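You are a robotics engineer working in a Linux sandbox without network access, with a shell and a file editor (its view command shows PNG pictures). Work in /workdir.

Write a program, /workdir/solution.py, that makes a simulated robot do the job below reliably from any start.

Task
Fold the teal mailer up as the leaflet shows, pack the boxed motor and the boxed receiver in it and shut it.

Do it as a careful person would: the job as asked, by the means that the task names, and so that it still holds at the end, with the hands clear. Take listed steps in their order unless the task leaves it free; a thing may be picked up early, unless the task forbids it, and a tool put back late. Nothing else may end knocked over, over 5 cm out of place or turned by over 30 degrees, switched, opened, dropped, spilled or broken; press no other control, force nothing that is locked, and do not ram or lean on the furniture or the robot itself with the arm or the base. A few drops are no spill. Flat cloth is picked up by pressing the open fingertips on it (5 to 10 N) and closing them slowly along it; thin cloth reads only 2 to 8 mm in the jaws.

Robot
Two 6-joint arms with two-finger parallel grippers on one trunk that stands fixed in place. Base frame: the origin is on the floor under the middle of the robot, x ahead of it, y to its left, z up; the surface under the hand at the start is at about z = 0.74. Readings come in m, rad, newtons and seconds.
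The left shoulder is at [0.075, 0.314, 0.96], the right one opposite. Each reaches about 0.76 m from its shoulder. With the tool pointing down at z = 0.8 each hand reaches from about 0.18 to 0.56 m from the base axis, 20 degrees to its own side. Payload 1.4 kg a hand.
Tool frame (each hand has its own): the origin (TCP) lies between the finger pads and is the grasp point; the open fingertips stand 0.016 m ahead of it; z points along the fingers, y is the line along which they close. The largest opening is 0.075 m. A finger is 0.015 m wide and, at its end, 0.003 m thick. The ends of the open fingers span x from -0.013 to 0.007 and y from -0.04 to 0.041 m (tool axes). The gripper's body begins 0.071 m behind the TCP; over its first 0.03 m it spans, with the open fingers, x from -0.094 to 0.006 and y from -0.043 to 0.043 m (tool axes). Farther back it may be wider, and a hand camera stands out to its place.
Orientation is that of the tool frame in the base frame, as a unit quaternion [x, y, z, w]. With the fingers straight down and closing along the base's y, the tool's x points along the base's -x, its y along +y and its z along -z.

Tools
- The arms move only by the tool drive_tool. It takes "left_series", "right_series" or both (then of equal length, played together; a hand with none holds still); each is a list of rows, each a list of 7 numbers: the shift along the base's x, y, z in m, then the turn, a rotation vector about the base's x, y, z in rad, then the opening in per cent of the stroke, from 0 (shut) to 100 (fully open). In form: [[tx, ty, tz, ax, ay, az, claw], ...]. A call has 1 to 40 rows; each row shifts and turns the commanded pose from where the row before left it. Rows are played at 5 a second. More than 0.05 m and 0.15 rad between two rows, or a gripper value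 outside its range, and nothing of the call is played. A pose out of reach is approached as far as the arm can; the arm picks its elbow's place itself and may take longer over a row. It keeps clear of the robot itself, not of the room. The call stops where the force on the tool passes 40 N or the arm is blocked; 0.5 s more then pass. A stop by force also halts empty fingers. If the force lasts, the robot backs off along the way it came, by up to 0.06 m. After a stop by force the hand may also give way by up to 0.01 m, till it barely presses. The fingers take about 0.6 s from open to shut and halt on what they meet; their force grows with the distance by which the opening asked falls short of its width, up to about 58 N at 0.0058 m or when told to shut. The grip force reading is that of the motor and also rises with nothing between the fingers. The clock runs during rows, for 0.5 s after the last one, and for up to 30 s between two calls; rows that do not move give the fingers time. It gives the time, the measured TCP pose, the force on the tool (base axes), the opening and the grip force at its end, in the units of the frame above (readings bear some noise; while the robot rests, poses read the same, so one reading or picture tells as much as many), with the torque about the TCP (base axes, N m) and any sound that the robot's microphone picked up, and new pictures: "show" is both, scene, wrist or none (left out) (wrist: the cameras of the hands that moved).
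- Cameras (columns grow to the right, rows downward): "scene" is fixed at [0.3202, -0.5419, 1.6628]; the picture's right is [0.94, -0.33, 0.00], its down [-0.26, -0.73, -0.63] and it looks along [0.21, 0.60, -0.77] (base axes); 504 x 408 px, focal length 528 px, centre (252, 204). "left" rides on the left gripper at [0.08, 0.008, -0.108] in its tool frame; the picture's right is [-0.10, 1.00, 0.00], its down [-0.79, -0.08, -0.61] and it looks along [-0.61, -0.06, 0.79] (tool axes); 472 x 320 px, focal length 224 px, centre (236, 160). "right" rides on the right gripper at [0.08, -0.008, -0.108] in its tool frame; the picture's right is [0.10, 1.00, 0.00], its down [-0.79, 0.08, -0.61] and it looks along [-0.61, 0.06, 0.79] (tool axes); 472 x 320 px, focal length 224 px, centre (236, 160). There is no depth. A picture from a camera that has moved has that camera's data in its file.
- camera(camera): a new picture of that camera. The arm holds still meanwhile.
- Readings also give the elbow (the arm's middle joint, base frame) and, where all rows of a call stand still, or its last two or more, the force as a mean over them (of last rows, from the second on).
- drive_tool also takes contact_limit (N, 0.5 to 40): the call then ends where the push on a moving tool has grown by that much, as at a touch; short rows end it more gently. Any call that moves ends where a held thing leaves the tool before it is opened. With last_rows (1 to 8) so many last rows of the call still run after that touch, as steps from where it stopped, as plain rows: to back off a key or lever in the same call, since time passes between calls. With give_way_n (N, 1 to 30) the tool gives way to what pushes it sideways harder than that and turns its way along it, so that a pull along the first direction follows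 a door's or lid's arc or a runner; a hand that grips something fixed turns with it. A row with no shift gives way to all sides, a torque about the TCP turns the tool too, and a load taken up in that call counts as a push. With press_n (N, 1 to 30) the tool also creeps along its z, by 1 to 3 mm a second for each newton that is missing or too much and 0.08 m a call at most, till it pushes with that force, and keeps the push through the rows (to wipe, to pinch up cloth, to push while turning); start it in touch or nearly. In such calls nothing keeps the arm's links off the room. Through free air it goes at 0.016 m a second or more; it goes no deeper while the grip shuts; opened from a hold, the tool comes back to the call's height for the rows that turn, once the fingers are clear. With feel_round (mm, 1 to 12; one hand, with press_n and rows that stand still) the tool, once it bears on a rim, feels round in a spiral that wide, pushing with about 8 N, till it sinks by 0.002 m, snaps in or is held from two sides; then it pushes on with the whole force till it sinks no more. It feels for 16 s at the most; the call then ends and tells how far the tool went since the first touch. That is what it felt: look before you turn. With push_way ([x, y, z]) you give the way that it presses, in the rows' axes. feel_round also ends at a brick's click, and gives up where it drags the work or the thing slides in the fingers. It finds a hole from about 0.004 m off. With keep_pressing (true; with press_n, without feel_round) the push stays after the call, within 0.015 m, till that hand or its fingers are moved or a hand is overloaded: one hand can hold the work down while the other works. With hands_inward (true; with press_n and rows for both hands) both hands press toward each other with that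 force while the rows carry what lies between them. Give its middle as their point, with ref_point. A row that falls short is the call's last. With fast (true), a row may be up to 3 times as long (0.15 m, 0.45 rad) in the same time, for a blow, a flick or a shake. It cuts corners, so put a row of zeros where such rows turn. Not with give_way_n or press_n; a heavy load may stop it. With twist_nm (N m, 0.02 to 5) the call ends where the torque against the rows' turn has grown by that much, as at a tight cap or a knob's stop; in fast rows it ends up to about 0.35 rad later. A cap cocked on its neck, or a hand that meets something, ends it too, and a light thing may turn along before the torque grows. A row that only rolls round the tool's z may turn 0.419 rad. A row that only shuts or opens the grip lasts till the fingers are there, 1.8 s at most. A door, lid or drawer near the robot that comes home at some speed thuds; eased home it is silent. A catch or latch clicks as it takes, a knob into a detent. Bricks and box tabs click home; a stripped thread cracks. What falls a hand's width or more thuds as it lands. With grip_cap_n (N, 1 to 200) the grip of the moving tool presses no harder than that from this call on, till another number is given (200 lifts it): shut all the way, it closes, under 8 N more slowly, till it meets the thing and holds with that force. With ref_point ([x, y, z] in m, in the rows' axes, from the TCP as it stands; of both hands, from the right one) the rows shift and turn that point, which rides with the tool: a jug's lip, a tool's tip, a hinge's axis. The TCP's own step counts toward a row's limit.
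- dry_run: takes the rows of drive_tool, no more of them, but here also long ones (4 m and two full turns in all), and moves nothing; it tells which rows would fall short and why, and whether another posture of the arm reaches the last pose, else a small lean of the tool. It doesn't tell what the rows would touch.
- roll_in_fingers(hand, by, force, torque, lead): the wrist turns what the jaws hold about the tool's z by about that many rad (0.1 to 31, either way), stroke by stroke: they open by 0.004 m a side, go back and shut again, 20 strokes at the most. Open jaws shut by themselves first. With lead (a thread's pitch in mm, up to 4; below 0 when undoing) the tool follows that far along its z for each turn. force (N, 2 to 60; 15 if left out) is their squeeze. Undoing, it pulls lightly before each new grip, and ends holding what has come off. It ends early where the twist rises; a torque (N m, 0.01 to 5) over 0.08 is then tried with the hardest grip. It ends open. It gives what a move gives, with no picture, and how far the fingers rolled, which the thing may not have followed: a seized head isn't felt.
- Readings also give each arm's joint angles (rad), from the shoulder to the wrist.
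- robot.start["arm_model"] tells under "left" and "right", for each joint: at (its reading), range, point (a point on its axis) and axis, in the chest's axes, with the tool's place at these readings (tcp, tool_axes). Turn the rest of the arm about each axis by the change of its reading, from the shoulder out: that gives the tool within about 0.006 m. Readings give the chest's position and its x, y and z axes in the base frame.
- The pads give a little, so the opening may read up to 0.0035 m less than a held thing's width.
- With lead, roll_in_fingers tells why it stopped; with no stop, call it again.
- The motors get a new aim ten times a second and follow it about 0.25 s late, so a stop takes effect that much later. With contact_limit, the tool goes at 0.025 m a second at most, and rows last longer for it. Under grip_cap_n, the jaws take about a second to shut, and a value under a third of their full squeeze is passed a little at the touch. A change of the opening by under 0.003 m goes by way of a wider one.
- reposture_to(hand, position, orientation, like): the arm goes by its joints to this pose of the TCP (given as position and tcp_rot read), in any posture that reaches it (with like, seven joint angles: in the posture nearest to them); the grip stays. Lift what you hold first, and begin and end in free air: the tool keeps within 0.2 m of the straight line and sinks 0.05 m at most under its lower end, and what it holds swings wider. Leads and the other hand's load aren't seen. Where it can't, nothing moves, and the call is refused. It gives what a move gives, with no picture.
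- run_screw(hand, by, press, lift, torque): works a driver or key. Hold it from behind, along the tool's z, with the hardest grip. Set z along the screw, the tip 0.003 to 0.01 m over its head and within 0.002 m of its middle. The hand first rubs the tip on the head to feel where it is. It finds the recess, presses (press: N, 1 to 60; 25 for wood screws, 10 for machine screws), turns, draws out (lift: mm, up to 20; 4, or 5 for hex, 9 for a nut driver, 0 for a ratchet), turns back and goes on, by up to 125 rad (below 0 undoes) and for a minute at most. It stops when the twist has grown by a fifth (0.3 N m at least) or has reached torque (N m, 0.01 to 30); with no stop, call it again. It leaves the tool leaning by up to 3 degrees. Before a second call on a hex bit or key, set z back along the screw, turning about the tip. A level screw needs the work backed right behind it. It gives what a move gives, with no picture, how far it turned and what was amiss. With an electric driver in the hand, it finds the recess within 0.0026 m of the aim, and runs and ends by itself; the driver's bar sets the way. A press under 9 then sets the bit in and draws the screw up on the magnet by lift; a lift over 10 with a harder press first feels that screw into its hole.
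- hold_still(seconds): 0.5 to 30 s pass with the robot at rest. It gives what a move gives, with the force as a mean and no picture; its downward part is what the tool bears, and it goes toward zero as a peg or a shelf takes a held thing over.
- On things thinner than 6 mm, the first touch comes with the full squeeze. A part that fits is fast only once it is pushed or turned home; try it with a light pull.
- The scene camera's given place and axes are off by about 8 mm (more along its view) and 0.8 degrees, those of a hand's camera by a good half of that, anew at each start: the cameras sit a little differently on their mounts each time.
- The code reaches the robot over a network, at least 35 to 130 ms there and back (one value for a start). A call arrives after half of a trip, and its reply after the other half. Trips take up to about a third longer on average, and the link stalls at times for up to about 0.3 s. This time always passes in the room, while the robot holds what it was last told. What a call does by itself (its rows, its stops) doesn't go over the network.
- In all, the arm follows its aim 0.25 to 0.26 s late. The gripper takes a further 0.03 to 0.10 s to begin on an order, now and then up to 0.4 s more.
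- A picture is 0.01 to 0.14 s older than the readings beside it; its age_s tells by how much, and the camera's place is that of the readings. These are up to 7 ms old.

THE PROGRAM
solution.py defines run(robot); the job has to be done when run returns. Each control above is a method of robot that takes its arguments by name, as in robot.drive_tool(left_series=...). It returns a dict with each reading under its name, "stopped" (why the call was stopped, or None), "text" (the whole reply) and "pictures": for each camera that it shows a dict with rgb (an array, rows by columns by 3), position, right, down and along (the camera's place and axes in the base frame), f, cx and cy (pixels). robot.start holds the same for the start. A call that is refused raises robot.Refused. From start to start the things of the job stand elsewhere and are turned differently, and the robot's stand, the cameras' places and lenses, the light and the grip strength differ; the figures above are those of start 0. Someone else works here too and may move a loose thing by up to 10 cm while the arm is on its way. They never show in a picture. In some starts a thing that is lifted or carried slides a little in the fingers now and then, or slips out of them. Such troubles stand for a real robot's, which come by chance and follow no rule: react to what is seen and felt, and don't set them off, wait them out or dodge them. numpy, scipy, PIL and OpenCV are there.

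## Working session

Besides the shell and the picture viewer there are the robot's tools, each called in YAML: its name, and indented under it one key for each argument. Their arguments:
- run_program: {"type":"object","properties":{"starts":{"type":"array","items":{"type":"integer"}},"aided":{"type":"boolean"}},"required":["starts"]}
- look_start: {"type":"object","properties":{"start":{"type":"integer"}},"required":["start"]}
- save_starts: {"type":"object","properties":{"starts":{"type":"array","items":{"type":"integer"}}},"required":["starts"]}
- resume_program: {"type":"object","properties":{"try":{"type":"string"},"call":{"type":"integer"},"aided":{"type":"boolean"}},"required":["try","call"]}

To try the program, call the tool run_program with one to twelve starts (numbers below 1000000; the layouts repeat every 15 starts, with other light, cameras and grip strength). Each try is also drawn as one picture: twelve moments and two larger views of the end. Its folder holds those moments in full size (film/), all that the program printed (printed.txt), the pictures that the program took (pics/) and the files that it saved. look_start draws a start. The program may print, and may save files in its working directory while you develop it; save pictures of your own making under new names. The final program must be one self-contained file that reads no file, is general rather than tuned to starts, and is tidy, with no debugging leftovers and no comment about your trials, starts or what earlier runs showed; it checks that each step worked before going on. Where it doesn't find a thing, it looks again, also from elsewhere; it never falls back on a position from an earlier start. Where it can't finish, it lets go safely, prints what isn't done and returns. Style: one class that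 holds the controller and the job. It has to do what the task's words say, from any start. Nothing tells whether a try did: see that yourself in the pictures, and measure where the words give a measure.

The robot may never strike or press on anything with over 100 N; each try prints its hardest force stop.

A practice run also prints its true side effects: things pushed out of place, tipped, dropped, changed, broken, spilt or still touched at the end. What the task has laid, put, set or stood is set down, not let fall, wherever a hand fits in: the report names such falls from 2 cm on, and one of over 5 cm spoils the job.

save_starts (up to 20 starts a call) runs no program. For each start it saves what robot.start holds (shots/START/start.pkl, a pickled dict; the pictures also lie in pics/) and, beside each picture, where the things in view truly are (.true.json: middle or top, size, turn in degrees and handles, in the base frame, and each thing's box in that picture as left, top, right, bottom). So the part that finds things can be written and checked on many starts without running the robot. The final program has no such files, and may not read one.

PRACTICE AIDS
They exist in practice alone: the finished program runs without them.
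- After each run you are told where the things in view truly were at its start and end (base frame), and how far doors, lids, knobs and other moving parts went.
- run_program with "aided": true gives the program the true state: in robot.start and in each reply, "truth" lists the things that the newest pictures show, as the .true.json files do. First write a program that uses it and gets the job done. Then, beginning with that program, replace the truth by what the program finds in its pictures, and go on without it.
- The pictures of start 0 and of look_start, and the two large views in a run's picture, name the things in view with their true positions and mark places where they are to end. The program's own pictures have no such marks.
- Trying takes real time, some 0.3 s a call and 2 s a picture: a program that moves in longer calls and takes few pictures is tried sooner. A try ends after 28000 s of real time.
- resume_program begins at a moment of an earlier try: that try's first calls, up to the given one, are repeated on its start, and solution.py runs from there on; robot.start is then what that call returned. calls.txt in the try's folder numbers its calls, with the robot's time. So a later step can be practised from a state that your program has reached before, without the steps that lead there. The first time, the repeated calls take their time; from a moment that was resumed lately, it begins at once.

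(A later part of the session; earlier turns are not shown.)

run_program:
  starts: [46,47,49,53,56,58,70,74]
  aided: true

```text
start 46: the program ran to its end; ended at 1118 s after 567 calls; force stops 0; side effects: none; picture: runs/114_start46/film.png
truly, at the start (base frame, m): teal mailer middle [0.394, -0.004, 0.741], turned -110.0 degrees; boxed motor middle [0.531, 0.111, 0.75], turned 156.0 degrees; teal mailer inside top [0.398, -0.006, 0.743], turned -110.0 degrees; boxed receiver middle [0.397, -0.266, 0.748], turned -132.0 degrees; stubby aerial middle [0.318, 0.51, 0.761], turned -90.0 degrees; pink drone battery middle [0.32, 0.42, 0.753], turned -93.0 degrees; purple thumb nut middle [0.318, 0.563, 0.748], turned -90.0 degrees; red push-on propeller middle [0.448, 0.533, 0.748], turned -70.0 degrees; yellow push-on propeller middle [0.448, 0.408, 0.748], turned -39.0 degrees; teal mailer right inner wall middle [0.335, -0.169, 0.741], turned to -0.0 degrees (shut 90.0, open 0.0); teal mailer right wall top middle [0.346, -0.14, 0.741], turned to -0.0 degrees (shut 90.0, open 0.0); teal mailer right outer wall middle [0.356, -0.11, 0.741], turned to -0.0 degrees (shut 90.0, open 0.0); teal mailer right front ear middle [0.294, -0.074, 0.741], turned to -0.0 degrees (shut 90.0, open 0.0); teal mailer right back ear middle [0.428, -0.122, 0.741], turned to 0.0 degrees (shut 90.0, open 0.0); red push-on propeller middle [0.573, 0.545, 0.748], turned 23.0 degrees; yellow push-on propeller middle [0.574, 0.412, 0.748], turned -8.0 degrees
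truly, at the end (base frame, m): teal mailer right wall top middle [0.414, -0.07, 0.799], turned to 87.2 degrees (shut 90.0, open 0.0); teal mailer left wall top middle [0.397, 0.089, 0.799], turned to 88.1 degrees (shut 90.0, open 0.0); teal mailer right outer wall middle [0.414, -0.074, 0.77], turned to 89.5 degrees (shut 90.0, open 0.0); teal mailer right lid wing middle [0.417, -0.057, 0.776], turned to 103.2 degrees (shut 90.0, open 0.0); teal mailer right inner wall middle [0.414, -0.066, 0.771], turned to 92.0 degrees (shut 90.0, open 0.0); teal mailer left lid wing middle [0.402, 0.082, 0.776], turned to 89.4 degrees (shut 90.0, open 0.0); teal mailer left outer wall middle [0.397, 0.093, 0.77], turned to 89.5 degrees (shut 90.0, open 0.0); teal mailer left inner wall middle [0.397, 0.085, 0.771], turned to 91.2 degrees (shut 90.0, open 0.0); teal mailer lid middle [0.408, 0.01, 0.796], turned to 94.2 degrees (shut 90.0, open 0.0); teal mailer back wall middle [0.45, 0.014, 0.77], turned to 88.8 degrees (shut 90.0, open 0.0); teal mailer front wall middle [0.362, 0.005, 0.77], turned to 91.2 degrees (shut 90.0, open 0.0); yellow push-on propeller middle [0.448, 0.408, 0.748], turned -39.0 degrees; yellow push-on propeller middle [0.574, 0.412, 0.748], turned -8.0 degrees; leaflet middle [0.763, -0.016, 0.873], turned -98.0 degrees; pink drone battery middle [0.32, 0.42, 0.753], turned -93.0 degrees; guard post middle [0.39, -0.515, 0.784], turned -90.0 degrees
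truly, parts that move: teal mailer right inner wall turns from 90 (shut) to 0 (open) degrees: -0 at the start, -0 to 111.8 on the way, 92 at the end; teal mailer right wall top turns from 90 (shut) to 0 (open) degrees: -0 at the start, -0 to 91.1 on the way, 87.2 at the end; teal mailer right outer wall turns from 90 (shut) to 0 (open) degrees: -0 at the start, -0.1 to 90.5 on the way, 89.5 at the end; teal mailer right front ear turns from 90 (shut) to 0 (open) degrees: -0 at the start, -8.4 to 163.6 on the way, 89.4 at the end; teal mailer right back ear turns from 90 (shut) to 0 (open) degrees: 0 at the start, 0 to 154.6 on the way, 89.3 at the end; teal mailer left front ear turns from 90 (shut) to 0 (open) degrees: -0 at the start, -8.4 to 153.3 on the way, 89.3 at the end; teal mailer left inner wall turns from 90 (shut) to 0 (open) degrees: -0 at the start, -0 to 106.6 on the way, 91.2 at the end; teal mailer left wall top turns from 90 (shut) to 0 (open) degrees: -0 at the start, -0 to 89.9 on the way, 88.1 at the end

start 47: the program ran to its end; ended at 1041 s after 528 calls; force stops 0; side effects: none; picture: runs/114_start47/film.png
truly, at the start (base frame, m): teal mailer middle [0.474, 0.051, 0.741], turned -51.0 degrees; boxed motor middle [0.395, 0.311, 0.75], turned 159.0 degrees; teal mailer inside top [0.477, 0.054, 0.743], turned -51.0 degrees; boxed receiver middle [0.536, -0.211, 0.748], turned 97.0 degrees; red thumb nut middle [0.416, -0.405, 0.747], turned -90.0 degrees; brass spacer block middle [0.416, -0.485, 0.746], turned -87.0 degrees; red thumb nut middle [0.416, -0.353, 0.747], turned -90.0 degrees; guard post middle [0.49, -0.455, 0.784], turned -90.0 degrees; guard post middle [0.49, -0.41, 0.784], turned -90.0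 degrees; guard post middle [0.49, -0.365, 0.784], turned -90.0 degrees; pink drone battery middle [0.42, 0.57, 0.753], turned -93.0 degrees; stubby aerial middle [0.418, 0.66, 0.761], turned -90.0 degrees; load cell middle [0.416, -0.646, 0.753], turned -90.0 degrees; purple thumb nut middle [0.418, 0.713, 0.748], turned -90.0 degrees; yellow push-on propeller middle [0.548, 0.558, 0.748], turned -39.0 degrees; teal mailer left inner wall middle [0.364, 0.187, 0.741], turned to -0.0 degrees (shut 90.0, open 0.0)
truly, at the end (base frame, m): teal mailer right wall top middle [0.398, -0.082, 0.799], turned to 86.3 degrees (shut 90.0, open 0.0); teal mailer left wall top middle [0.38, 0.078, 0.799], turned to 86.7 degrees (shut 90.0, open 0.0); teal mailer left back ear middle [0.407, 0.081, 0.77], turned to 89.3 degrees (shut 90.0, open 0.0); teal mailer right lid wing middle [0.404, -0.072, 0.776], turned to 91.4 degrees (shut 90.0, open 0.0); teal mailer right outer wall middle [0.398, -0.085, 0.77], turned to 89.5 degrees (shut 90.0, open 0.0); teal mailer left lid wing middle [0.388, 0.071, 0.776], turned to 89.6 degrees (shut 90.0, open 0.0); teal mailer right inner wall middle [0.397, -0.078, 0.771], turned to 92.9 degrees (shut 90.0, open 0.0); teal mailer left outer wall middle [0.379, 0.081, 0.77], turned to 89.5 degrees (shut 90.0, open 0.0); teal mailer left inner wall middle [0.38, 0.074, 0.771], turned to 92.5 degrees (shut 90.0, open 0.0); teal mailer lid middle [0.395, -0.001, 0.796], turned to 97.8 degrees (shut 90.0, open 0.0); teal mailer back wall middle [0.435, 0.003, 0.77], turned to 85.3 degrees (shut 90.0, open 0.0); teal mailer front wall middle [0.345, -0.007, 0.77], turned to 91.2 degrees (shut 90.0, open 0.0); guard post middle [0.49, -0.365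, 0.784], turned -90.0 degrees; red thumb nut middle [0.416, -0.353, 0.747], turned -90.0 degrees; guard post middle [0.49, -0.41, 0.784], turned -90.0 degrees; red thumb nut middle [0.416, -0.405, 0.747], turned -90.0 degrees
truly, parts that move: teal mailer left inner wall turns from 90 (shut) to 0 (open) degrees: -0 at the start, -0 to 106.3 on the way, 92.5 at the end; teal mailer left wall top turns from 90 (shut) to 0 (open) degrees: -0 at the start, -0 to 88.3 on the way, 86.7 at the end; teal mailer left outer wall turns from 90 (shut) to 0 (open) degrees: -0 at the start, -0 to 91.9 on the way, 89.5 at the end; teal mailer left front ear turns from 90 (shut) to 0 (open) degrees: -0 at the start, -5.2 to 160.9 on the way, 89.3 at the end; teal mailer left back ear turns from 90 (shut) to 0 (open) degrees: 0 at the start, 0 to 152 on the way, 89.3 at the end; teal mailer right front ear turns from 90 (shut) to 0 (open) degrees: -0 at the start, -5.2 to 157.6 on the way, 89.3 at the end; teal mailer front wall turns from 90 (shut) to 0 (open) degrees: 0 at the start, 0 to 137.3 on the way, 91.2 at the end; teal mailer left lid wing turns from 90 (shut) to 0 (open) degrees: 0 at the start, 0 to 150.6 on the way, 89.6 at the end

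start 49: the program ran to its end; ended at 985 s after 514 calls; force stops 0; side effects: none; picture: runs/114_start49/film.png
truly, at the start (base frame, m): teal mailer middle [0.492, -0.094, 0.741], turned -33.0 degrees; boxed motor middle [0.445, 0.208, 0.75], turned -13.0 degrees; teal mailer inside top [0.494, -0.091, 0.743], turned -33.0 degrees; boxed receiver middle [0.5, -0.455, 0.748], turned -90.0 degrees; stubby aerial middle [0.368, 0.46, 0.761], turned -90.0 degrees; pink drone battery middle [0.37, 0.37, 0.753], turned -93.0 degrees; purple thumb nut middle [0.368, 0.513, 0.748], turned -90.0 degrees; teal mailer left front ear middle [0.37, -0.099, 0.741], turned to -0.0 degrees (shut 90.0, open 0.0); teal mailer front wall middle [0.452, -0.155, 0.741], turned to 0.0 degrees (shut 90.0, open 0.0); yellow push-on propeller middle [0.498, 0.358, 0.748], turned -39.0 degrees; red push-on propeller middle [0.498, 0.483, 0.748], turned -70.0 degrees; teal mailer left wall top middle [0.372, -0.015, 0.741], turned to -0.0 degrees (shut 90.0, open 0.0); teal mailer left outer wall middle [0.398, -0.032, 0.741], turned to -0.0 degrees (shut 90.0, open 0.0); teal mailer left inner wall middle [0.346, 0.002, 0.741], turned to -0.0 degrees (shut 90.0, open 0.0); teal mailer right front ear middle [0.535, -0.208, 0.741], turned to -0.0 degrees (shut 90.0, open 0.0); top plate middle [0.368, 0.675, 0.746], turned -88.0 degrees
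truly, at the end (base frame, m): teal mailer right wall top middle [0.419, -0.084, 0.799], turned to 85.8 degrees (shut 90.0, open 0.0); teal mailer left wall top middle [0.403, 0.076, 0.799], turned to 86.2 degrees (shut 90.0, open 0.0); teal mailer right lid wing middle [0.42, -0.076, 0.78], turned to 88.9 degrees (shut 90.0, open 0.0); teal mailer right outer wall middle [0.419, -0.087, 0.77], turned to 89.5 degrees (shut 90.0, open 0.0); teal mailer left lid wing middle [0.406, 0.069, 0.78], turned to 88.8 degrees (shut 90.0, open 0.0); teal mailer left outer wall middle [0.403, 0.079, 0.77], turned to 89.5 degrees (shut 90.0, open 0.0); teal mailer lid middle [0.414, -0.003, 0.8], turned to 89.1 degrees (shut 90.0, open 0.0); teal mailer back wall middle [0.456, 0.001, 0.77], turned to 88.9 degrees (shut 90.0, open 0.0); teal mailer tuck flap middle [0.37, -0.008, 0.777], turned to 90.5 degrees (shut 90.0, open 0.0); teal mailer front wall middle [0.367, -0.008, 0.77], turned to 91.3 degrees (shut 90.0, open 0.0); yellow push-on propeller middle [0.498, 0.358, 0.748], turned -39.0 degrees; pink drone battery middle [0.37, 0.37, 0.753], turned -93.0 degrees; stubby aerial middle [0.368, 0.46, 0.761], turned -90.0 degrees; leaflet middle [0.837, -0.11, 0.873], turned -90.0 degrees; red push-on propeller middle [0.498, 0.483, 0.748], turned -70.0 degrees; red thumb nut middle [0.366, -0.553, 0.747], turned -90.0 degrees
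truly, parts that move: teal mailer left front ear turns from 90 (shut) to 0 (open) degrees: -0 at the start, -7.3 to 153.3 on the way, 89.4 at the end; teal mailer front wall turns from 90 (shut) to 0 (open) degrees: 0 at the start, 0 to 138.3 on the way, 91.3 at the end; teal mailer left wall top turns from 90 (shut) to 0 (open) degrees: -0 at the start, -0 to 88.9 on the way, 86.2 at the end; teal mailer left outer wall turns from 90 (shut) to 0 (open) degrees: -0 at the start, -0 to 91.6 on the way, 89.5 at the end; teal mailer left inner wall turns from 90 (shut) to 0 (open) degrees: -0 at the start, -0 to 113.2 on the way, 93 at the end; teal mailer right front ear turns from 90 (shut) to 0 (open) degrees: -0 at the start, -7.3 to 155.1 on the way, 89.4 at the end; teal mailer left lid wing turns from 90 (shut) to 0 (open) degrees: 0 at the start, 0 to 154 on the way, 88.8 at the end; teal mailer left back ear turns from 90 (shut) to 0 (open) degrees: 0 at the start, 0 to 148 on the way, 89.3 at the end

start 53: the program ran to its end; ended at 1068 s after 569 calls; force stops 0; side effects: none; picture: runs/114_start53/film.png
truly, at the start (base frame, m): teal mailer middle [0.392, 0.039, 0.741], turned 8.0 degrees; boxed motor middle [0.281, 0.302, 0.75], turned -62.0 degrees; teal mailer inside top [0.392, 0.043, 0.743], turned 8.0 degrees; boxed receiver middle [0.402, -0.234, 0.748], turned -151.0 degrees; teal mailer left front ear middle [0.304, -0.046, 0.741], turned to -0.0 degrees (shut 90.0, open 0.0); teal mailer front wall middle [0.402, -0.033, 0.741], turned to 0.0 degrees (shut 90.0, open 0.0); teal mailer left outer wall middle [0.281, 0.023, 0.741], turned to -0.0 degrees (shut 90.0, open 0.0); teal mailer left wall top middle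 [0.25, 0.019, 0.741], turned to -0.0 degrees (shut 90.0, open 0.0); teal mailer left lid wing middle [0.281, 0.169, 0.741], turned to 0.0 degrees (shut 90.0, open 0.0); teal mailer left inner wall middle [0.219, 0.015, 0.741], turned to -0.0 degrees (shut 90.0, open 0.0); teal mailer left back ear middle [0.284, 0.096, 0.741], turned to 0.0 degrees (shut 90.0, open 0.0); teal mailer lid middle [0.372, 0.182, 0.741], turned to -0.0 degrees (shut 90.0, open 0.0); teal mailer tuck flap middle [0.363, 0.249, 0.741], turned to -0.0 degrees (shut 90.0, open 0.0); teal mailer back wall middle [0.382, 0.111, 0.741], turned to -0.0 degrees (shut 90.0, open 0.0); teal mailer right front ear middle [0.5, -0.018, 0.741], turned to -0.0 degrees (shut 90.0, open 0.0); teal mailer right lid wing middle [0.464, 0.194, 0.741], turned to 0.0 degrees (shut 90.0, open 0.0)
truly, at the end (base frame, m): teal mailer right wall top middle [0.391, -0.086, 0.799], turned to 86.9 degrees (shut 90.0, open 0.0); teal mailer left wall top middle [0.38, 0.074, 0.799], turned to 87.0 degrees (shut 90.0, open 0.0); teal mailer right lid wing middle [0.394, -0.078, 0.776], turned to 88.9 degrees (shut 90.0, open 0.0); teal mailer right outer wall middle [0.391, -0.09, 0.77], turned to 89.5 degrees (shut 90.0, open 0.0); teal mailer right inner wall middle [0.391, -0.082, 0.771], turned to 92.4 degrees (shut 90.0, open 0.0); teal mailer left lid wing middle [0.384, 0.066, 0.776], turned to 88.9 degrees (shut 90.0, open 0.0); teal mailer left outer wall middle [0.379, 0.077, 0.77], turned to 89.5 degrees (shut 90.0, open 0.0); teal mailer left inner wall middle [0.38, 0.07, 0.771], turned to 92.3 degrees (shut 90.0, open 0.0); teal mailer lid middle [0.388, -0.006, 0.796], turned to 93.4 degrees (shut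 90.0, open 0.0); teal mailer back wall middle [0.43, -0.003, 0.77], turned to 89.2 degrees (shut 90.0, open 0.0); teal mailer front wall middle [0.342, -0.009, 0.77], turned to 91.3 degrees (shut 90.0, open 0.0); guard post middle [0.34, -0.415, 0.784], turned -90.0 degrees; leaflet middle [0.746, -0.054, 0.873], turned -85.0 degrees; red thumb nut middle [0.266, -0.403, 0.747], turned -90.0 degrees; guard post middle [0.34, -0.46, 0.784], turned -90.0 degrees; guard ring middle [0.484, -0.467, 0.748], turned 0.0 degrees
truly, parts that move: teal mailer left front ear turns from 90 (shut) to 0 (open) degrees: -0 at the start, -6.9 to 156.8 on the way, 89.3 at the end; teal mailer front wall turns from 90 (shut) to 0 (open) degrees: 0 at the start, 0 to 138.1 on the way, 91.3 at the end; teal mailer left outer wall turns from 90 (shut) to 0 (open) degrees: -0 at the start, -0 to 91.1 on the way, 89.5 at the end; teal mailer left wall top turns from 90 (shut) to 0 (open) degrees: -0 at the start, -0 to 90.7 on the way, 87 at the end; teal mailer left lid wing turns from 90 (shut) to 0 (open) degrees: 0 at the start, -0.1 to 147.8 on the way, 88.9 at the end; teal mailer left inner wall turns from 90 (shut) to 0 (open) degrees: -0 at the start, -0 to 111.8 on the way, 92.3 at the end; teal mailer left back ear turns from 90 (shut) to 0 (open) degrees: 0 at the start, 0 to 147.4 on the way, 89.3 at the end; teal mailer lid turns from 90 (shut) to 0 (open) degrees: -0 at the start, -41.7 to 103.7 on the way, 93.4 at the end

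start 56: the program ran to its end; ended at 983 s after 497 calls; force stops 0; side effects: none; picture: runs/114_start56/film.png
truly, at the start (base frame, m): teal mailer middle [0.485, -0.05, 0.741], turned -88.0 degrees; boxed motor middle [0.521, 0.229, 0.75], turned -107.0 degrees; teal mailer inside top [0.489, -0.05, 0.743], turned -88.0 degrees; boxed receiver middle [0.601, -0.247, 0.748], turned -136.0 degrees; stubby aerial middle [0.418, 0.51, 0.761], turned -90.0 degrees; pink drone battery middle [0.42, 0.42, 0.753], turned -93.0 degrees; red thumb nut middle [0.416, -0.503, 0.747], turned -90.0 degrees; red thumb nut middle [0.416, -0.555, 0.747], turned -90.0 degrees; purple thumb nut middle [0.418, 0.563, 0.748], turned -90.0 degrees; guard post middle [0.49, -0.515, 0.784], turned -90.0 degrees; guard post middle [0.49, -0.56, 0.784], turned -90.0 degrees; brass spacer block middle [0.416, -0.635, 0.746], turned -87.0 degrees; yellow push-on propeller middle [0.548, 0.408, 0.748], turned -39.0 degrees; red push-on propeller middle [0.548, 0.533, 0.748], turned -70.0 degrees; top plate middle [0.418, 0.725, 0.746], turned -88.0 degrees; load cell middle [0.416, -0.796, 0.753], turned -90.0 degrees
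truly, at the end (base frame, m): teal mailer right wall top middle [0.403, -0.095, 0.799], turned to 86.6 degrees (shut 90.0, open 0.0); teal mailer left wall top middle [0.39, 0.065, 0.799], turned to 86.8 degrees (shut 90.0, open 0.0); teal mailer right lid wing middle [0.404, -0.086, 0.78], turned to 91.1 degrees (shut 90.0, open 0.0); teal mailer right outer wall middle [0.403, -0.098, 0.77], turned to 89.5 degrees (shut 90.0, open 0.0); teal mailer left lid wing middle [0.393, 0.058, 0.78], turned to 88.8 degrees (shut 90.0, open 0.0); teal mailer left outer wall middle [0.39, 0.069, 0.77], turned to 89.5 degrees (shut 90.0, open 0.0); teal mailer left inner wall middle [0.391, 0.061, 0.771], turned to 92.4 degrees (shut 90.0, open 0.0); teal mailer lid middle [0.399, -0.015, 0.8], turned to 89.0 degrees (shut 90.0, open 0.0); teal mailer back wall middle [0.441, -0.011, 0.77], turned to 89.0 degrees (shut 90.0, open 0.0); teal mailer tuck flap middle [0.356, -0.018, 0.776], turned to 90.6 degrees (shut 90.0, open 0.0); teal mailer front wall middle [0.353, -0.018, 0.77], turned to 91.3 degrees (shut 90.0, open 0.0); pink drone battery middle [0.42, 0.42, 0.753], turned -93.0 degrees; yellow push-on propeller middle [0.674, 0.412, 0.748], turned -8.0 degrees; stubby aerial middle [0.418, 0.51, 0.761], turned -90.0 degrees; leaflet middle [0.87, -0.03, 0.873], turned -83.0 degrees
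truly, parts that move: teal mailer right front ear turns from 90 (shut) to 0 (open) degrees: -0 at the start, -6.6 to 158 on the way, 89.4 at the end; teal mailer front wall turns from 90 (shut) to 0 (open) degrees: 0 at the start, 0 to 137.9 on the way, 91.3 at the end; teal mailer left front ear turns from 90 (shut) to 0 (open) degrees: -0 at the start, -6.6 to 155.1 on the way, 89.4 at the end; teal mailer right wall top turns from 90 (shut) to 0 (open) degrees: -0 at the start, -0 to 90.4 on the way, 86.6 at the end; teal mailer left inner wall turns from 90 (shut) to 0 (open) degrees: -0 at the start, -0 to 111.8 on the way, 92.4 at the end; teal mailer right outer wall turns from 90 (shut) to 0 (open) degrees: -0 at the start, -0.1 to 90.4 on the way, 89.5 at the end; teal mailer right inner wall turns from 90 (shut) to 0 (open) degrees: -0 at the start, -0 to 111.6 on the way, 92.6 at the end; teal mailer left wall top turns from 90 (shut) to 0 (open) degrees: -0 at the start, -0 to 89.6 on the way, 86.8 at the end

start 58: the program ran to its end; ended at 1115 s after 623 calls; force stops 0; side effects: none; picture: runs/114_start58/film.png
truly, at the start (base frame, m): teal mailer middle [0.468, -0.016, 0.741], turned 103.0 degrees; boxed motor middle [0.307, 0.187, 0.75], turned -104.0 degrees; teal mailer inside top [0.464, -0.017, 0.743], turned 103.0 degrees; boxed receiver middle [0.389, -0.21, 0.748], turned -70.0 degrees; teal mailer right lid wing middle [0.307, 0.042, 0.741], turned to 0.0 degrees (shut 90.0, open 0.0); teal mailer right back ear middle [0.376, 0.065, 0.741], turned to 0.0 degrees (shut 90.0, open 0.0); teal mailer right wall top middle [0.436, 0.124, 0.741], turned to -0.0 degrees (shut 90.0, open 0.0); teal mailer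 right outer wall middle [0.443, 0.093, 0.741], turned to -0.0 degrees (shut 90.0, open 0.0); teal mailer right inner wall middle [0.429, 0.154, 0.741], turned to -0.0 degrees (shut 90.0, open 0.0); teal mailer lid middle [0.327, -0.048, 0.741], turned to -0.0 degrees (shut 90.0, open 0.0); teal mailer back wall middle [0.397, -0.032, 0.741], turned to -0.0 degrees (shut 90.0, open 0.0); teal mailer left lid wing middle [0.348, -0.138, 0.741], turned to 0.0 degrees (shut 90.0, open 0.0); teal mailer tuck flap middle [0.261, -0.063, 0.741], turned to -0.0 degrees (shut 90.0, open 0.0); teal mailer left back ear middle [0.421, -0.128, 0.741], turned to 0.0 degrees (shut 90.0, open 0.0); teal mailer right front ear middle [0.515, 0.096, 0.741], turned to -0.0 degrees (shut 90.0, open 0.0); teal mailer front wall middle [0.539, 0.0, 0.741], turned to 0.0 degrees (shut 90.0, open 0.0)
truly, at the end (base frame, m): teal mailer right wall top middle [0.415, -0.075, 0.799], turned to 89.6 degrees (shut 90.0, open 0.0); teal mailer left wall top middle [0.392, 0.084, 0.799], turned to 89.6 degrees (shut 90.0, open 0.0); teal mailer right outer wall middle [0.415, -0.078, 0.77], turned to 89.5 degrees (shut 90.0, open 0.0); teal mailer right lid wing middle [0.417, -0.067, 0.776], turned to 88.9 degrees (shut 90.0, open 0.0); teal mailer right inner wall middle [0.414, -0.071, 0.771], turned to 89.6 degrees (shut 90.0, open 0.0); teal mailer left lid wing middle [0.397, 0.077, 0.776], turned to 88.9 degrees (shut 90.0, open 0.0); teal mailer left outer wall middle [0.391, 0.087, 0.77], turned to 89.5 degrees (shut 90.0, open 0.0); teal mailer left inner wall middle [0.392, 0.08, 0.771], turned to 89.6 degrees (shut 90.0, open 0.0); teal mailer lid middle [0.406, 0.005, 0.796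], turned to 93.5 degrees (shut 90.0, open 0.0); teal mailer back wall middle [0.448, 0.011, 0.77], turned to 89.2 degrees (shut 90.0, open 0.0); teal mailer front wall middle [0.36, -0.002, 0.77], turned to 91.3 degrees (shut 90.0, open 0.0); leaflet middle [0.71, -0.033, 0.873], turned -96.0 degrees; yellow push-on propeller middle [0.524, 0.412, 0.748], turned -8.0 degrees; yellow push-on propeller middle [0.398, 0.408, 0.748], turned -39.0 degrees; pink drone battery middle [0.27, 0.42, 0.753], turned -93.0 degrees; guard post middle [0.34, -0.515, 0.784], turned -90.0 degrees
truly, parts that move: teal mailer right lid wing turns from 90 (shut) to 0 (open) degrees: 0 at the start, 0 to 145.5 on the way, 88.9 at the end; teal mailer right back ear turns from 90 (shut) to 0 (open) degrees: 0 at the start, 0 to 146.3 on the way, 89.2 at the end; teal mailer right wall top turns from 90 (shut) to 0 (open) degrees: -0 at the start, -0 to 93.1 on the way, 89.6 at the end; teal mailer right outer wall turns from 90 (shut) to 0 (open) degrees: -0 at the start, -0.1 to 90.6 on the way, 89.5 at the end; teal mailer right inner wall turns from 90 (shut) to 0 (open) degrees: -0 at the start, -0 to 111.5 on the way, 89.6 at the end; teal mailer lid turns from 90 (shut) to 0 (open) degrees: -0 at the start, -40.3 to 102.4 on the way, 93.5 at the end; teal mailer back wall turns from 90 (shut) to 0 (open) degrees: -0 at the start, -0 to 98.9 on the way, 89.2 at the end; teal mailer left lid wing turns from 90 (shut) to 0 (open) degrees: 0 at the start, 0 to 148.4 on the way, 88.9 at the end

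start 70: the program ran to its end; ended at 996 s after 510 calls; force stops 0; side effects: none; picture: runs/114_start70/film.png
truly, at the start (base frame, m): teal mailer middle [0.391, 0.067, 0.741], turned -76.0 degrees; boxed motor middle [0.548, 0.307, 0.75], turned 119.0 degrees; teal mailer inside top [0.395, 0.068, 0.743], turned -76.0 degrees; boxed receiver middle [0.587, -0.097, 0.748], turned 71.0 degrees; red thumb nut middle [0.366, -0.403, 0.747], turned -90.0 degrees; red thumb nut middle [0.366, -0.455, 0.747], turned -90.0 degrees; guard post middle [0.44, -0.415, 0.784], turned -90.0 degrees; guard post middle [0.44, -0.46, 0.784], turned -90.0 degrees; guard post middle [0.44, -0.505, 0.784], turned -90.0 degrees; brass spacer block middle [0.366, -0.535, 0.746], turned -87.0 degrees; pink drone battery middle [0.37, 0.52, 0.753], turned -93.0 degrees; stubby aerial middle [0.368, 0.61, 0.761], turned -90.0 degrees; purple thumb nut middle [0.368, 0.663, 0.748], turned -90.0 degrees; load cell middle [0.366, -0.696, 0.753], turned -90.0 degrees; yellow push-on propeller middle [0.498, 0.508, 0.748], turned -39.0 degrees; guard ring middle [0.584, -0.467, 0.748], turned 0.0 degrees
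truly, at the end (base frame, m): teal mailer right wall top middle [0.419, -0.073, 0.799], turned to 87.5 degrees (shut 90.0, open 0.0); teal mailer left wall top middle [0.398, 0.086, 0.799], turned to 87.5 degrees (shut 90.0, open 0.0); teal mailer right lid wing middle [0.42, -0.064, 0.781], turned to 90.7 degrees (shut 90.0, open 0.0); teal mailer right outer wall middle [0.42, -0.076, 0.77], turned to 89.5 degrees (shut 90.0, open 0.0); teal mailer left lid wing middle [0.401, 0.078, 0.781], turned to 90.9 degrees (shut 90.0, open 0.0); teal mailer left outer wall middle [0.398, 0.089, 0.77], turned to 89.5 degrees (shut 90.0, open 0.0); teal mailer lid middle [0.411, 0.007, 0.802], turned to 86.5 degrees (shut 90.0, open 0.0); teal mailer back wall middle [0.453, 0.012, 0.77], turned to 89.1 degrees (shut 90.0, open 0.0); teal mailer tuck flap middle [0.369, 0.001, 0.78], turned to 92.9 degrees (shut 90.0, open 0.0); teal mailer front wall middle [0.365, 0.001, 0.77], turned to 91.3 degrees (shut 90.0, open 0.0); guard post middle [0.44, -0.415, 0.784], turned -90.0 degrees; red thumb nut middle [0.366, -0.403, 0.747], turned -90.0 degrees; leaflet middle [0.774, -0.061, 0.873], turned -101.0 degrees; guard post middle [0.44, -0.46, 0.784], turned -90.0 degrees; red thumb nut middle [0.366, -0.455, 0.747], turned -90.0 degrees; guard ring middle [0.584, -0.467, 0.748], turned 0.0 degrees
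truly, parts that move: teal mailer left front ear turns from 90 (shut) to 0 (open) degrees: -0 at the start, -6.4 to 160.8 on the way, 89.3 at the end; teal mailer left wall top turns from 90 (shut) to 0 (open) degrees: -0 at the start, -0 to 89.7 on the way, 87.5 at the end; teal mailer left inner wall turns from 90 (shut) to 0 (open) degrees: -0 at the start, -0 to 108.2 on the way, 91.8 at the end; teal mailer left outer wall turns from 90 (shut) to 0 (open) degrees: -0 at the start, -0 to 91.8 on the way, 89.5 at the end; teal mailer left back ear turns from 90 (shut) to 0 (open) degrees: 0 at the start, 0 to 151 on the way, 89.3 at the end; teal mailer front wall turns from 90 (shut) to 0 (open) degrees: 0 at the start, 0 to 137.8 on the way, 91.3 at the end; teal mailer right front ear turns from 90 (shut) to 0 (open) degrees: -0 at the start, -6.4 to 163.2 on the way, 89.4 at the end; teal mailer right inner wall turns from 90 (shut) to 0 (open) degrees: -0 at the start, -0 to 112.1 on the way, 91.8 at the end

start 74: the program ran to its end; ended at 993 s after 511 calls; force stops 0; side effects: none; picture: runs/114_start74/film.png
truly, at the start (base frame, m): teal mailer middle [0.452, -0.05, 0.741], turned -70.0 degrees; boxed motor middle [0.419, 0.248, 0.75], turned 100.0 degrees; teal mailer inside top [0.456, -0.049, 0.743], turned -70.0 degrees; boxed receiver middle [0.444, -0.355, 0.748], turned 108.0 degrees; teal mailer left front ear middle [0.351, 0.018, 0.741], turned to -0.0 degrees (shut 90.0, open 0.0); teal mailer left inner wall middle [0.391, 0.114, 0.741], turned to -0.0 degrees (shut 90.0, open 0.0); teal mailer right front ear middle [0.42, -0.168, 0.741], turned to -0.0 degrees (shut 90.0, open 0.0); teal mailer left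 wall top middle [0.402, 0.085, 0.741], turned to -0.0 degrees (shut 90.0, open 0.0); teal mailer left outer wall middle [0.413, 0.055, 0.741], turned to -0.0 degrees (shut 90.0, open 0.0); teal mailer front wall middle [0.384, -0.075, 0.741], turned to 0.0 degrees (shut 90.0, open 0.0); teal mailer right outer wall middle [0.492, -0.155, 0.741], turned to -0.0 degrees (shut 90.0, open 0.0); teal mailer right wall top middle [0.503, -0.185, 0.741], turned to -0.0 degrees (shut 90.0, open 0.0); teal mailer left back ear middle [0.485, 0.068, 0.741], turned to 0.0 degrees (shut 90.0, open 0.0); teal mailer right inner wall middle [0.514, -0.214, 0.741], turned to -0.0 degrees (shut 90.0, open 0.0); teal mailer right back ear middle [0.554, -0.118, 0.741], turned to 0.0 degrees (shut 90.0, open 0.0); teal mailer back wall middle [0.521, -0.024, 0.741], turned to -0.0 degrees (shut 90.0, open 0.0)
truly, at the end (base frame, m): teal mailer right wall top middle [0.391, -0.093, 0.799], turned to 86.5 degrees (shut 90.0, open 0.0); teal mailer left wall top middle [0.373, 0.067, 0.799], turned to 85.4 degrees (shut 90.0, open 0.0); teal mailer left lid wing middle [0.376, 0.057, 0.779], turned to 93.9 degrees (shut 90.0, open 0.0); teal mailer right lid wing middle [0.392, -0.084, 0.779], turned to 92.3 degrees (shut 90.0, open 0.0); teal mailer left outer wall middle [0.373, 0.07, 0.77], turned to 89.5 degrees (shut 90.0, open 0.0); teal mailer right outer wall middle [0.391, -0.096, 0.77], turned to 89.5 degrees (shut 90.0, open 0.0); teal mailer lid middle [0.384, -0.013, 0.8], turned to 89.3 degrees (shut 90.0, open 0.0); teal mailer back wall middle [0.427, -0.008, 0.77], turned to 89.0 degrees (shut 90.0, open 0.0); teal mailer front wall middle [0.338, -0.018, 0.77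], turned to 91.3 degrees (shut 90.0, open 0.0); pink drone battery middle [0.37, 0.42, 0.753], turned -93.0 degrees; yellow push-on propeller middle [0.624, 0.412, 0.748], turned -8.0 degrees; guard post middle [0.44, -0.515, 0.784], turned -90.0 degrees; red thumb nut middle [0.366, -0.503, 0.747], turned -90.0 degrees; stubby aerial middle [0.368, 0.51, 0.761], turned -90.0 degrees; guard post middle [0.44, -0.56, 0.784], turned -90.0 degrees; leaflet middle [0.844, -0.039, 0.873], turned -93.0 degrees
truly, parts that move: teal mailer left front ear turns from 90 (shut) to 0 (open) degrees: -0 at the start, -5 to 155.7 on the way, 89.4 at the end; teal mailer left inner wall turns from 90 (shut) to 0 (open) degrees: -0 at the start, -0 to 112.6 on the way, 93.9 at the end; teal mailer right front ear turns from 90 (shut) to 0 (open) degrees: -0 at the start, -5 to 159.8 on the way, 89.4 at the end; teal mailer left wall top turns from 90 (shut) to 0 (open) degrees: -0 at the start, -0 to 89.2 on the way, 85.4 at the end; teal mailer left outer wall turns from 90 (shut) to 0 (open) degrees: -0 at the start, -0 to 91.5 on the way, 89.5 at the end; teal mailer front wall turns from 90 (shut) to 0 (open) degrees: 0 at the start, 0 to 137.2 on the way, 91.3 at the end; teal mailer right outer wall turns from 90 (shut) to 0 (open) degrees: -0 at the start, -0.1 to 90.4 on the way, 89.5 at the end; teal mailer right wall top turns from 90 (shut) to 0 (open) degrees: -0 at the start, -0 to 90.8 on the way, 86.5 at the end
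```

```bash
cd /workdir; cp -r src dev/src_114; cd runs; for d in 114_*; do echo == $d; grep -E "TROUBLE|FAILED|lid pressed|slide mailer" $d/log.txt | cut -c1-170; grep -E " TRY " $d/log.txt | sed -E 's/^[0-9]+ TRY //; s/ the / /; s/ margin / m/' | tr '\n' ';' | cut -c1-1200; echo; grep stroked $d/log.txt | cut -c1-50 | tr '\n' ';'; echo; done
```

```text
== 114_start46
539 lid pressed [  2.4 -14.3  70.6] [0.405, 0.009, 0.741] -87.0 front=80.8 back=80.5 lid=91.1 tuck=82.4 Rfe=89.2 Rbe=89.2 Rw=107.8 Ro=89.4 Rt=87.3 Ri=92.0 Lw=89.4 Lt=88.2
558 lid pressed [  3.7 -24.5  58.8] [0.405, 0.009, 0.741] -84.0 front=91.2 back=89.0 lid=94.2 tuck=85.1 Rbe=89.3 Rw=103.2 Ro=89.5 Rt=87.2 Ri=92.0 Lfe=89.3 Lw=89.4 Lt=88.1
lay blank square 0 m8.5;lift back wall 0 m-9.4;lift back wall 1 m-9.6;lift back wall 2 m6.3;raise back wall 0 m5.7;raise front wall 0 m19.9;stand front wall upright 0 m1.5;fold right ears in 0 m14.3;fold left ears in 0 m14.7;raise right wall 0 m15.1;raise left wall 0 m14.5;lock right wall 0 m29.9;lock left wall 0 m30.9;put motor in the mailer 0 m41.4;put receiver in the mailer 0 m38.2;fold right wing in 0 m-54.8;fold right wing in 1 m23.7;fold left wing in 0 m4.7;fold tuck flap 0 m6.0;stand lid upright 0 m14.7;tuck lid in 0 m12.0;press lid down 0 m-0.2;square walls 0 m5.7;shut lid 0 m13.8;

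279 stroked 4 4 10 [82.  -2.1  8.1] 10.10 True [0.;313 stroked 4 4 10 [82.2 -3.5 17.6] 9.30 False [0.;317 stroked 4 6 14 [83.  -6.8  4.1] 10.20 True [0.;
== 114_start47
519 lid pressed [  4.7 -22.9  55.8] [0.389, -0.002, 0.741] -84.0 front=91.3 back=86.1 lid=97.0 tuck=81.9 Rw=91.4 Ro=89.5 Rt=86.3 Ri=92.9 Lbe=89.3 Lw=89.6 Lo=89.5 Lt=86.8
lay blank square 0 m7.1;lift back wall 0 m-9.3;lift back wall 1 m6.1;raise back wall 0 m6.4;raise front wall 0 m20.1;stand front wall upright 0 m0.4;fold right ears in 0 m13.2;fold left ears in 0 m18.0;raise right wall 0 m14.6;raise left wall 0 m14.0;lock right wall 0 m29.1;lock left wall 0 m30.9;put motor in the mailer 0 m37.8;put receiver in the mailer 0 m38.5;fold right wing in 0 m7.1;fold left wing in 0 m4.8;fold tuck flap 0 m6.0;stand lid upright 0 m9.7;tuck lid in 0 m14.0;square walls 0 m4.8;shut lid 0 m10.9;

283 stroked 4 4 10 [84.1 -2.9  6.5] 10.30 True [0.;317 stroked 4 4 10 [84.  -4.7 17.2] 9.70 False [0.;321 stroked 4 6 14 [83.8 -2.5 20.6] 9.70 False [0.;325 stroked 13 200 5 [84.7 -5.   6.5] 12.70 True [;
== 114_start49
451 slide mailer -1 (422, 0)
lay blank square 0 m6.7;lift back wall 0 m-9.6;lift back wall 1 m-9.6;lift back wall 2 m5.9;raise back wall 0 m7.2;raise front wall 0 m19.6;stand front wall upright 0 m0.7;fold right ears in 0 m12.9;fold left ears in 0 m16.4;raise right wall 0 m14.5;raise left wall 0 m15.0;lock right wall 0 m29.8;lock left wall 0 m31.7;put motor in the mailer 0 m36.7;put receiver in the mailer 0 m34.2;fold right wing in 0 m3.2;fold left wing in 0 m3.8;fold tuck flap 0 m6.0;stand lid upright 0 m4.8;tuck lid in 0 m16.0;square walls 0 m2.1;

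284 stroked 4 4 10 [83.8 -3.5  6.3] 10.30 True [0.;318 stroked 4 4 10 [82.6 -4.1  5.8] 10.30 True [0.;
== 114_start53
285 slide mailer -1 (422, 0)
lay blank square 0 m-106.7;lay blank square 1 m-8.0;lay blank square 2 m3.4;lift back wall 0 m-9.5;lift back wall 1 m-9.5;lift back wall 2 m6.2;raise back wall 0 m6.5;raise front wall 0 m19.5;stand front wall upright 0 m0.9;fold right ears in 0 m15.1;fold left ears in 0 m15.6;raise right wall 0 m14.8;raise left wall 0 m14.3;lock right wall 0 m28.2;lock left wall 0 m30.6;put motor in the mailer 0 m-238.3;put motor in the mailer 1 m33.0;put receiver in the mailer 0 m36.6;fold right wing in 0 m3.1;fold left wing in 0 m2.7;fold tuck flap 0 m6.0;stand lid upright 0 m10.7;tuck lid in 0 m14.8;square walls 0 m2.9;

320 stroked 4 4 10 [85.2 -3.7  6.2] 11.20 True [0.;353 stroked 4 4 10 [ 83.  -11.6  10.1] 9.10 False ;357 stroked 4 6 14 [ 82.1 -11.   11.1] 9.30 False ;361 stroked 13 200 5 [ 85.2 -10.4   5.1] 13.30 Tru;
== 114_start56
lay blank square 0 m4.8;lift back wall 0 m-9.4;lift back wall 1 m5.8;raise back wall 0 m6.4;raise front wall 0 m19.7;stand front wall upright 0 m0.5;fold right ears in 0 m14.2;fold left ears in 0 m15.5;raise right wall 0 m14.4;raise left wall 0 m13.8;lock right wall 0 m31.0;lock left wall 0 m30.5;put motor in the mailer 0 m40.3;put receiver in the mailer 0 m37.6;fold right wing in 0 m5.7;fold left wing in 0 m1.0;fold tuck flap 0 m6.0;stand lid upright 0 m9.9;tuck lid in 0 m16.0;square walls 0 m2.5;

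266 stroked 4 4 10 [83.7 -2.8  6.5] 10.20 True [0.;299 stroked 4 4 10 [78.6 -0.9 22.1] 9.50 False [0.;303 stroked 4 6 14 [79.1 -6.6  3.7] 9.30 True [0.4;
== 114_start58
345 slide mailer 1 (422, 0)
lay blank square 0 m-168.5;lay blank square 1 m-168.5;lay blank square 2 m-128.0;lay blank square 3 m-10.7;lay blank square 4 m3.6;lift back wall 0 m-9.4;lift back wall 1 m6.2;raise back wall 0 m6.0;raise front wall 0 m19.9;stand front wall upright 0 m1.8;fold right ears in 0 m14.5;fold left ears in 0 m20.8;raise right wall 0 m14.7;raise left wall 0 m14.7;lock right wall 0 m29.7;lock left wall 0 m30.1;put motor in the mailer 0 m-214.8;put motor in the mailer 1 m39.5;put receiver in the mailer 0 m34.0;fold right wing in 0 m1.4;fold left wing in 0 m3.6;fold tuck flap 0 m6.0;stand lid upright 0 m13.9;tuck lid in 0 m20.2;square walls 0 m1.9;

379 stroked 4 4 10 [79.5 -2.8 12.5] 19.50 False [0;383 stroked 4 6 14 [83.3 -4.7 17.9] 9.40 False [0.;387 stroked 13 200 5 [84.8 -7.2  7.6] 13.20 True [;422 stroked 4 4 10 [84.5 -6.1  5.3] 9.80 True [0.4;
== 114_start70
lay blank square 0 m7.0;lift back wall 0 m-9.3;lift back wall 1 m6.0;raise back wall 0 m6.7;raise front wall 0 m19.9;stand front wall upright 0 m0.6;fold right ears in 0 m13.6;fold left ears in 0 m17.8;raise right wall 0 m14.1;raise left wall 0 m14.0;lock right wall 0 m27.0;lock left wall 0 m30.7;put motor in the mailer 0 m38.3;put receiver in the mailer 0 m-225.7;put receiver in the mailer 1 m37.2;fold right wing in 0 m6.1;fold left wing in 0 m6.1;fold tuck flap 0 m6.0;stand lid upright 0 m12.3;tuck lid in 0 m16.2;square walls 0 m3.6;

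264 stroked 4 4 10 [83.4 -3.   7.5] 10.50 True [0.;298 stroked 4 4 10 [81.4 -2.6 17.3] 9.10 False [0.;302 stroked 4 6 14 [81.  -0.2 24.3] 9.30 False [0.;306 stroked 13 200 5 [83.  -5.3  6.1] 13.40 True [;
== 114_start74
448 slide mailer -1 (422, 0)
lay blank square 0 m5.9;lift back wall 0 m-9.1;lift back wall 1 m-9.2;lift back wall 2 m6.2;raise back wall 0 m6.4;raise front wall 0 m19.7;stand front wall upright 0 m0.2;fold right ears in 0 m13.3;fold left ears in 0 m15.1;raise right wall 0 m14.0;raise left wall 0 m14.5;lock right wall 0 m29.9;lock left wall 0 m29.8;put motor in the mailer 0 m35.9;put receiver in the mailer 0 m34.7;fold right wing in 0 m7.4;fold left wing in 0 m9.0;fold tuck flap 0 m6.0;stand lid upright 0 m10.2;tuck lid in 0 m15.8;square walls 0 m2.6;

269 stroked 4 4 10 [83.2 -4.5  5.5] 14.90 False [0;273 stroked 4 6 14 [85.7 -2.  16.1] 10.00 True [0.;306 stroked 4 4 10 [85.3 -7.3  5.6] 10.40 True [0.;
```

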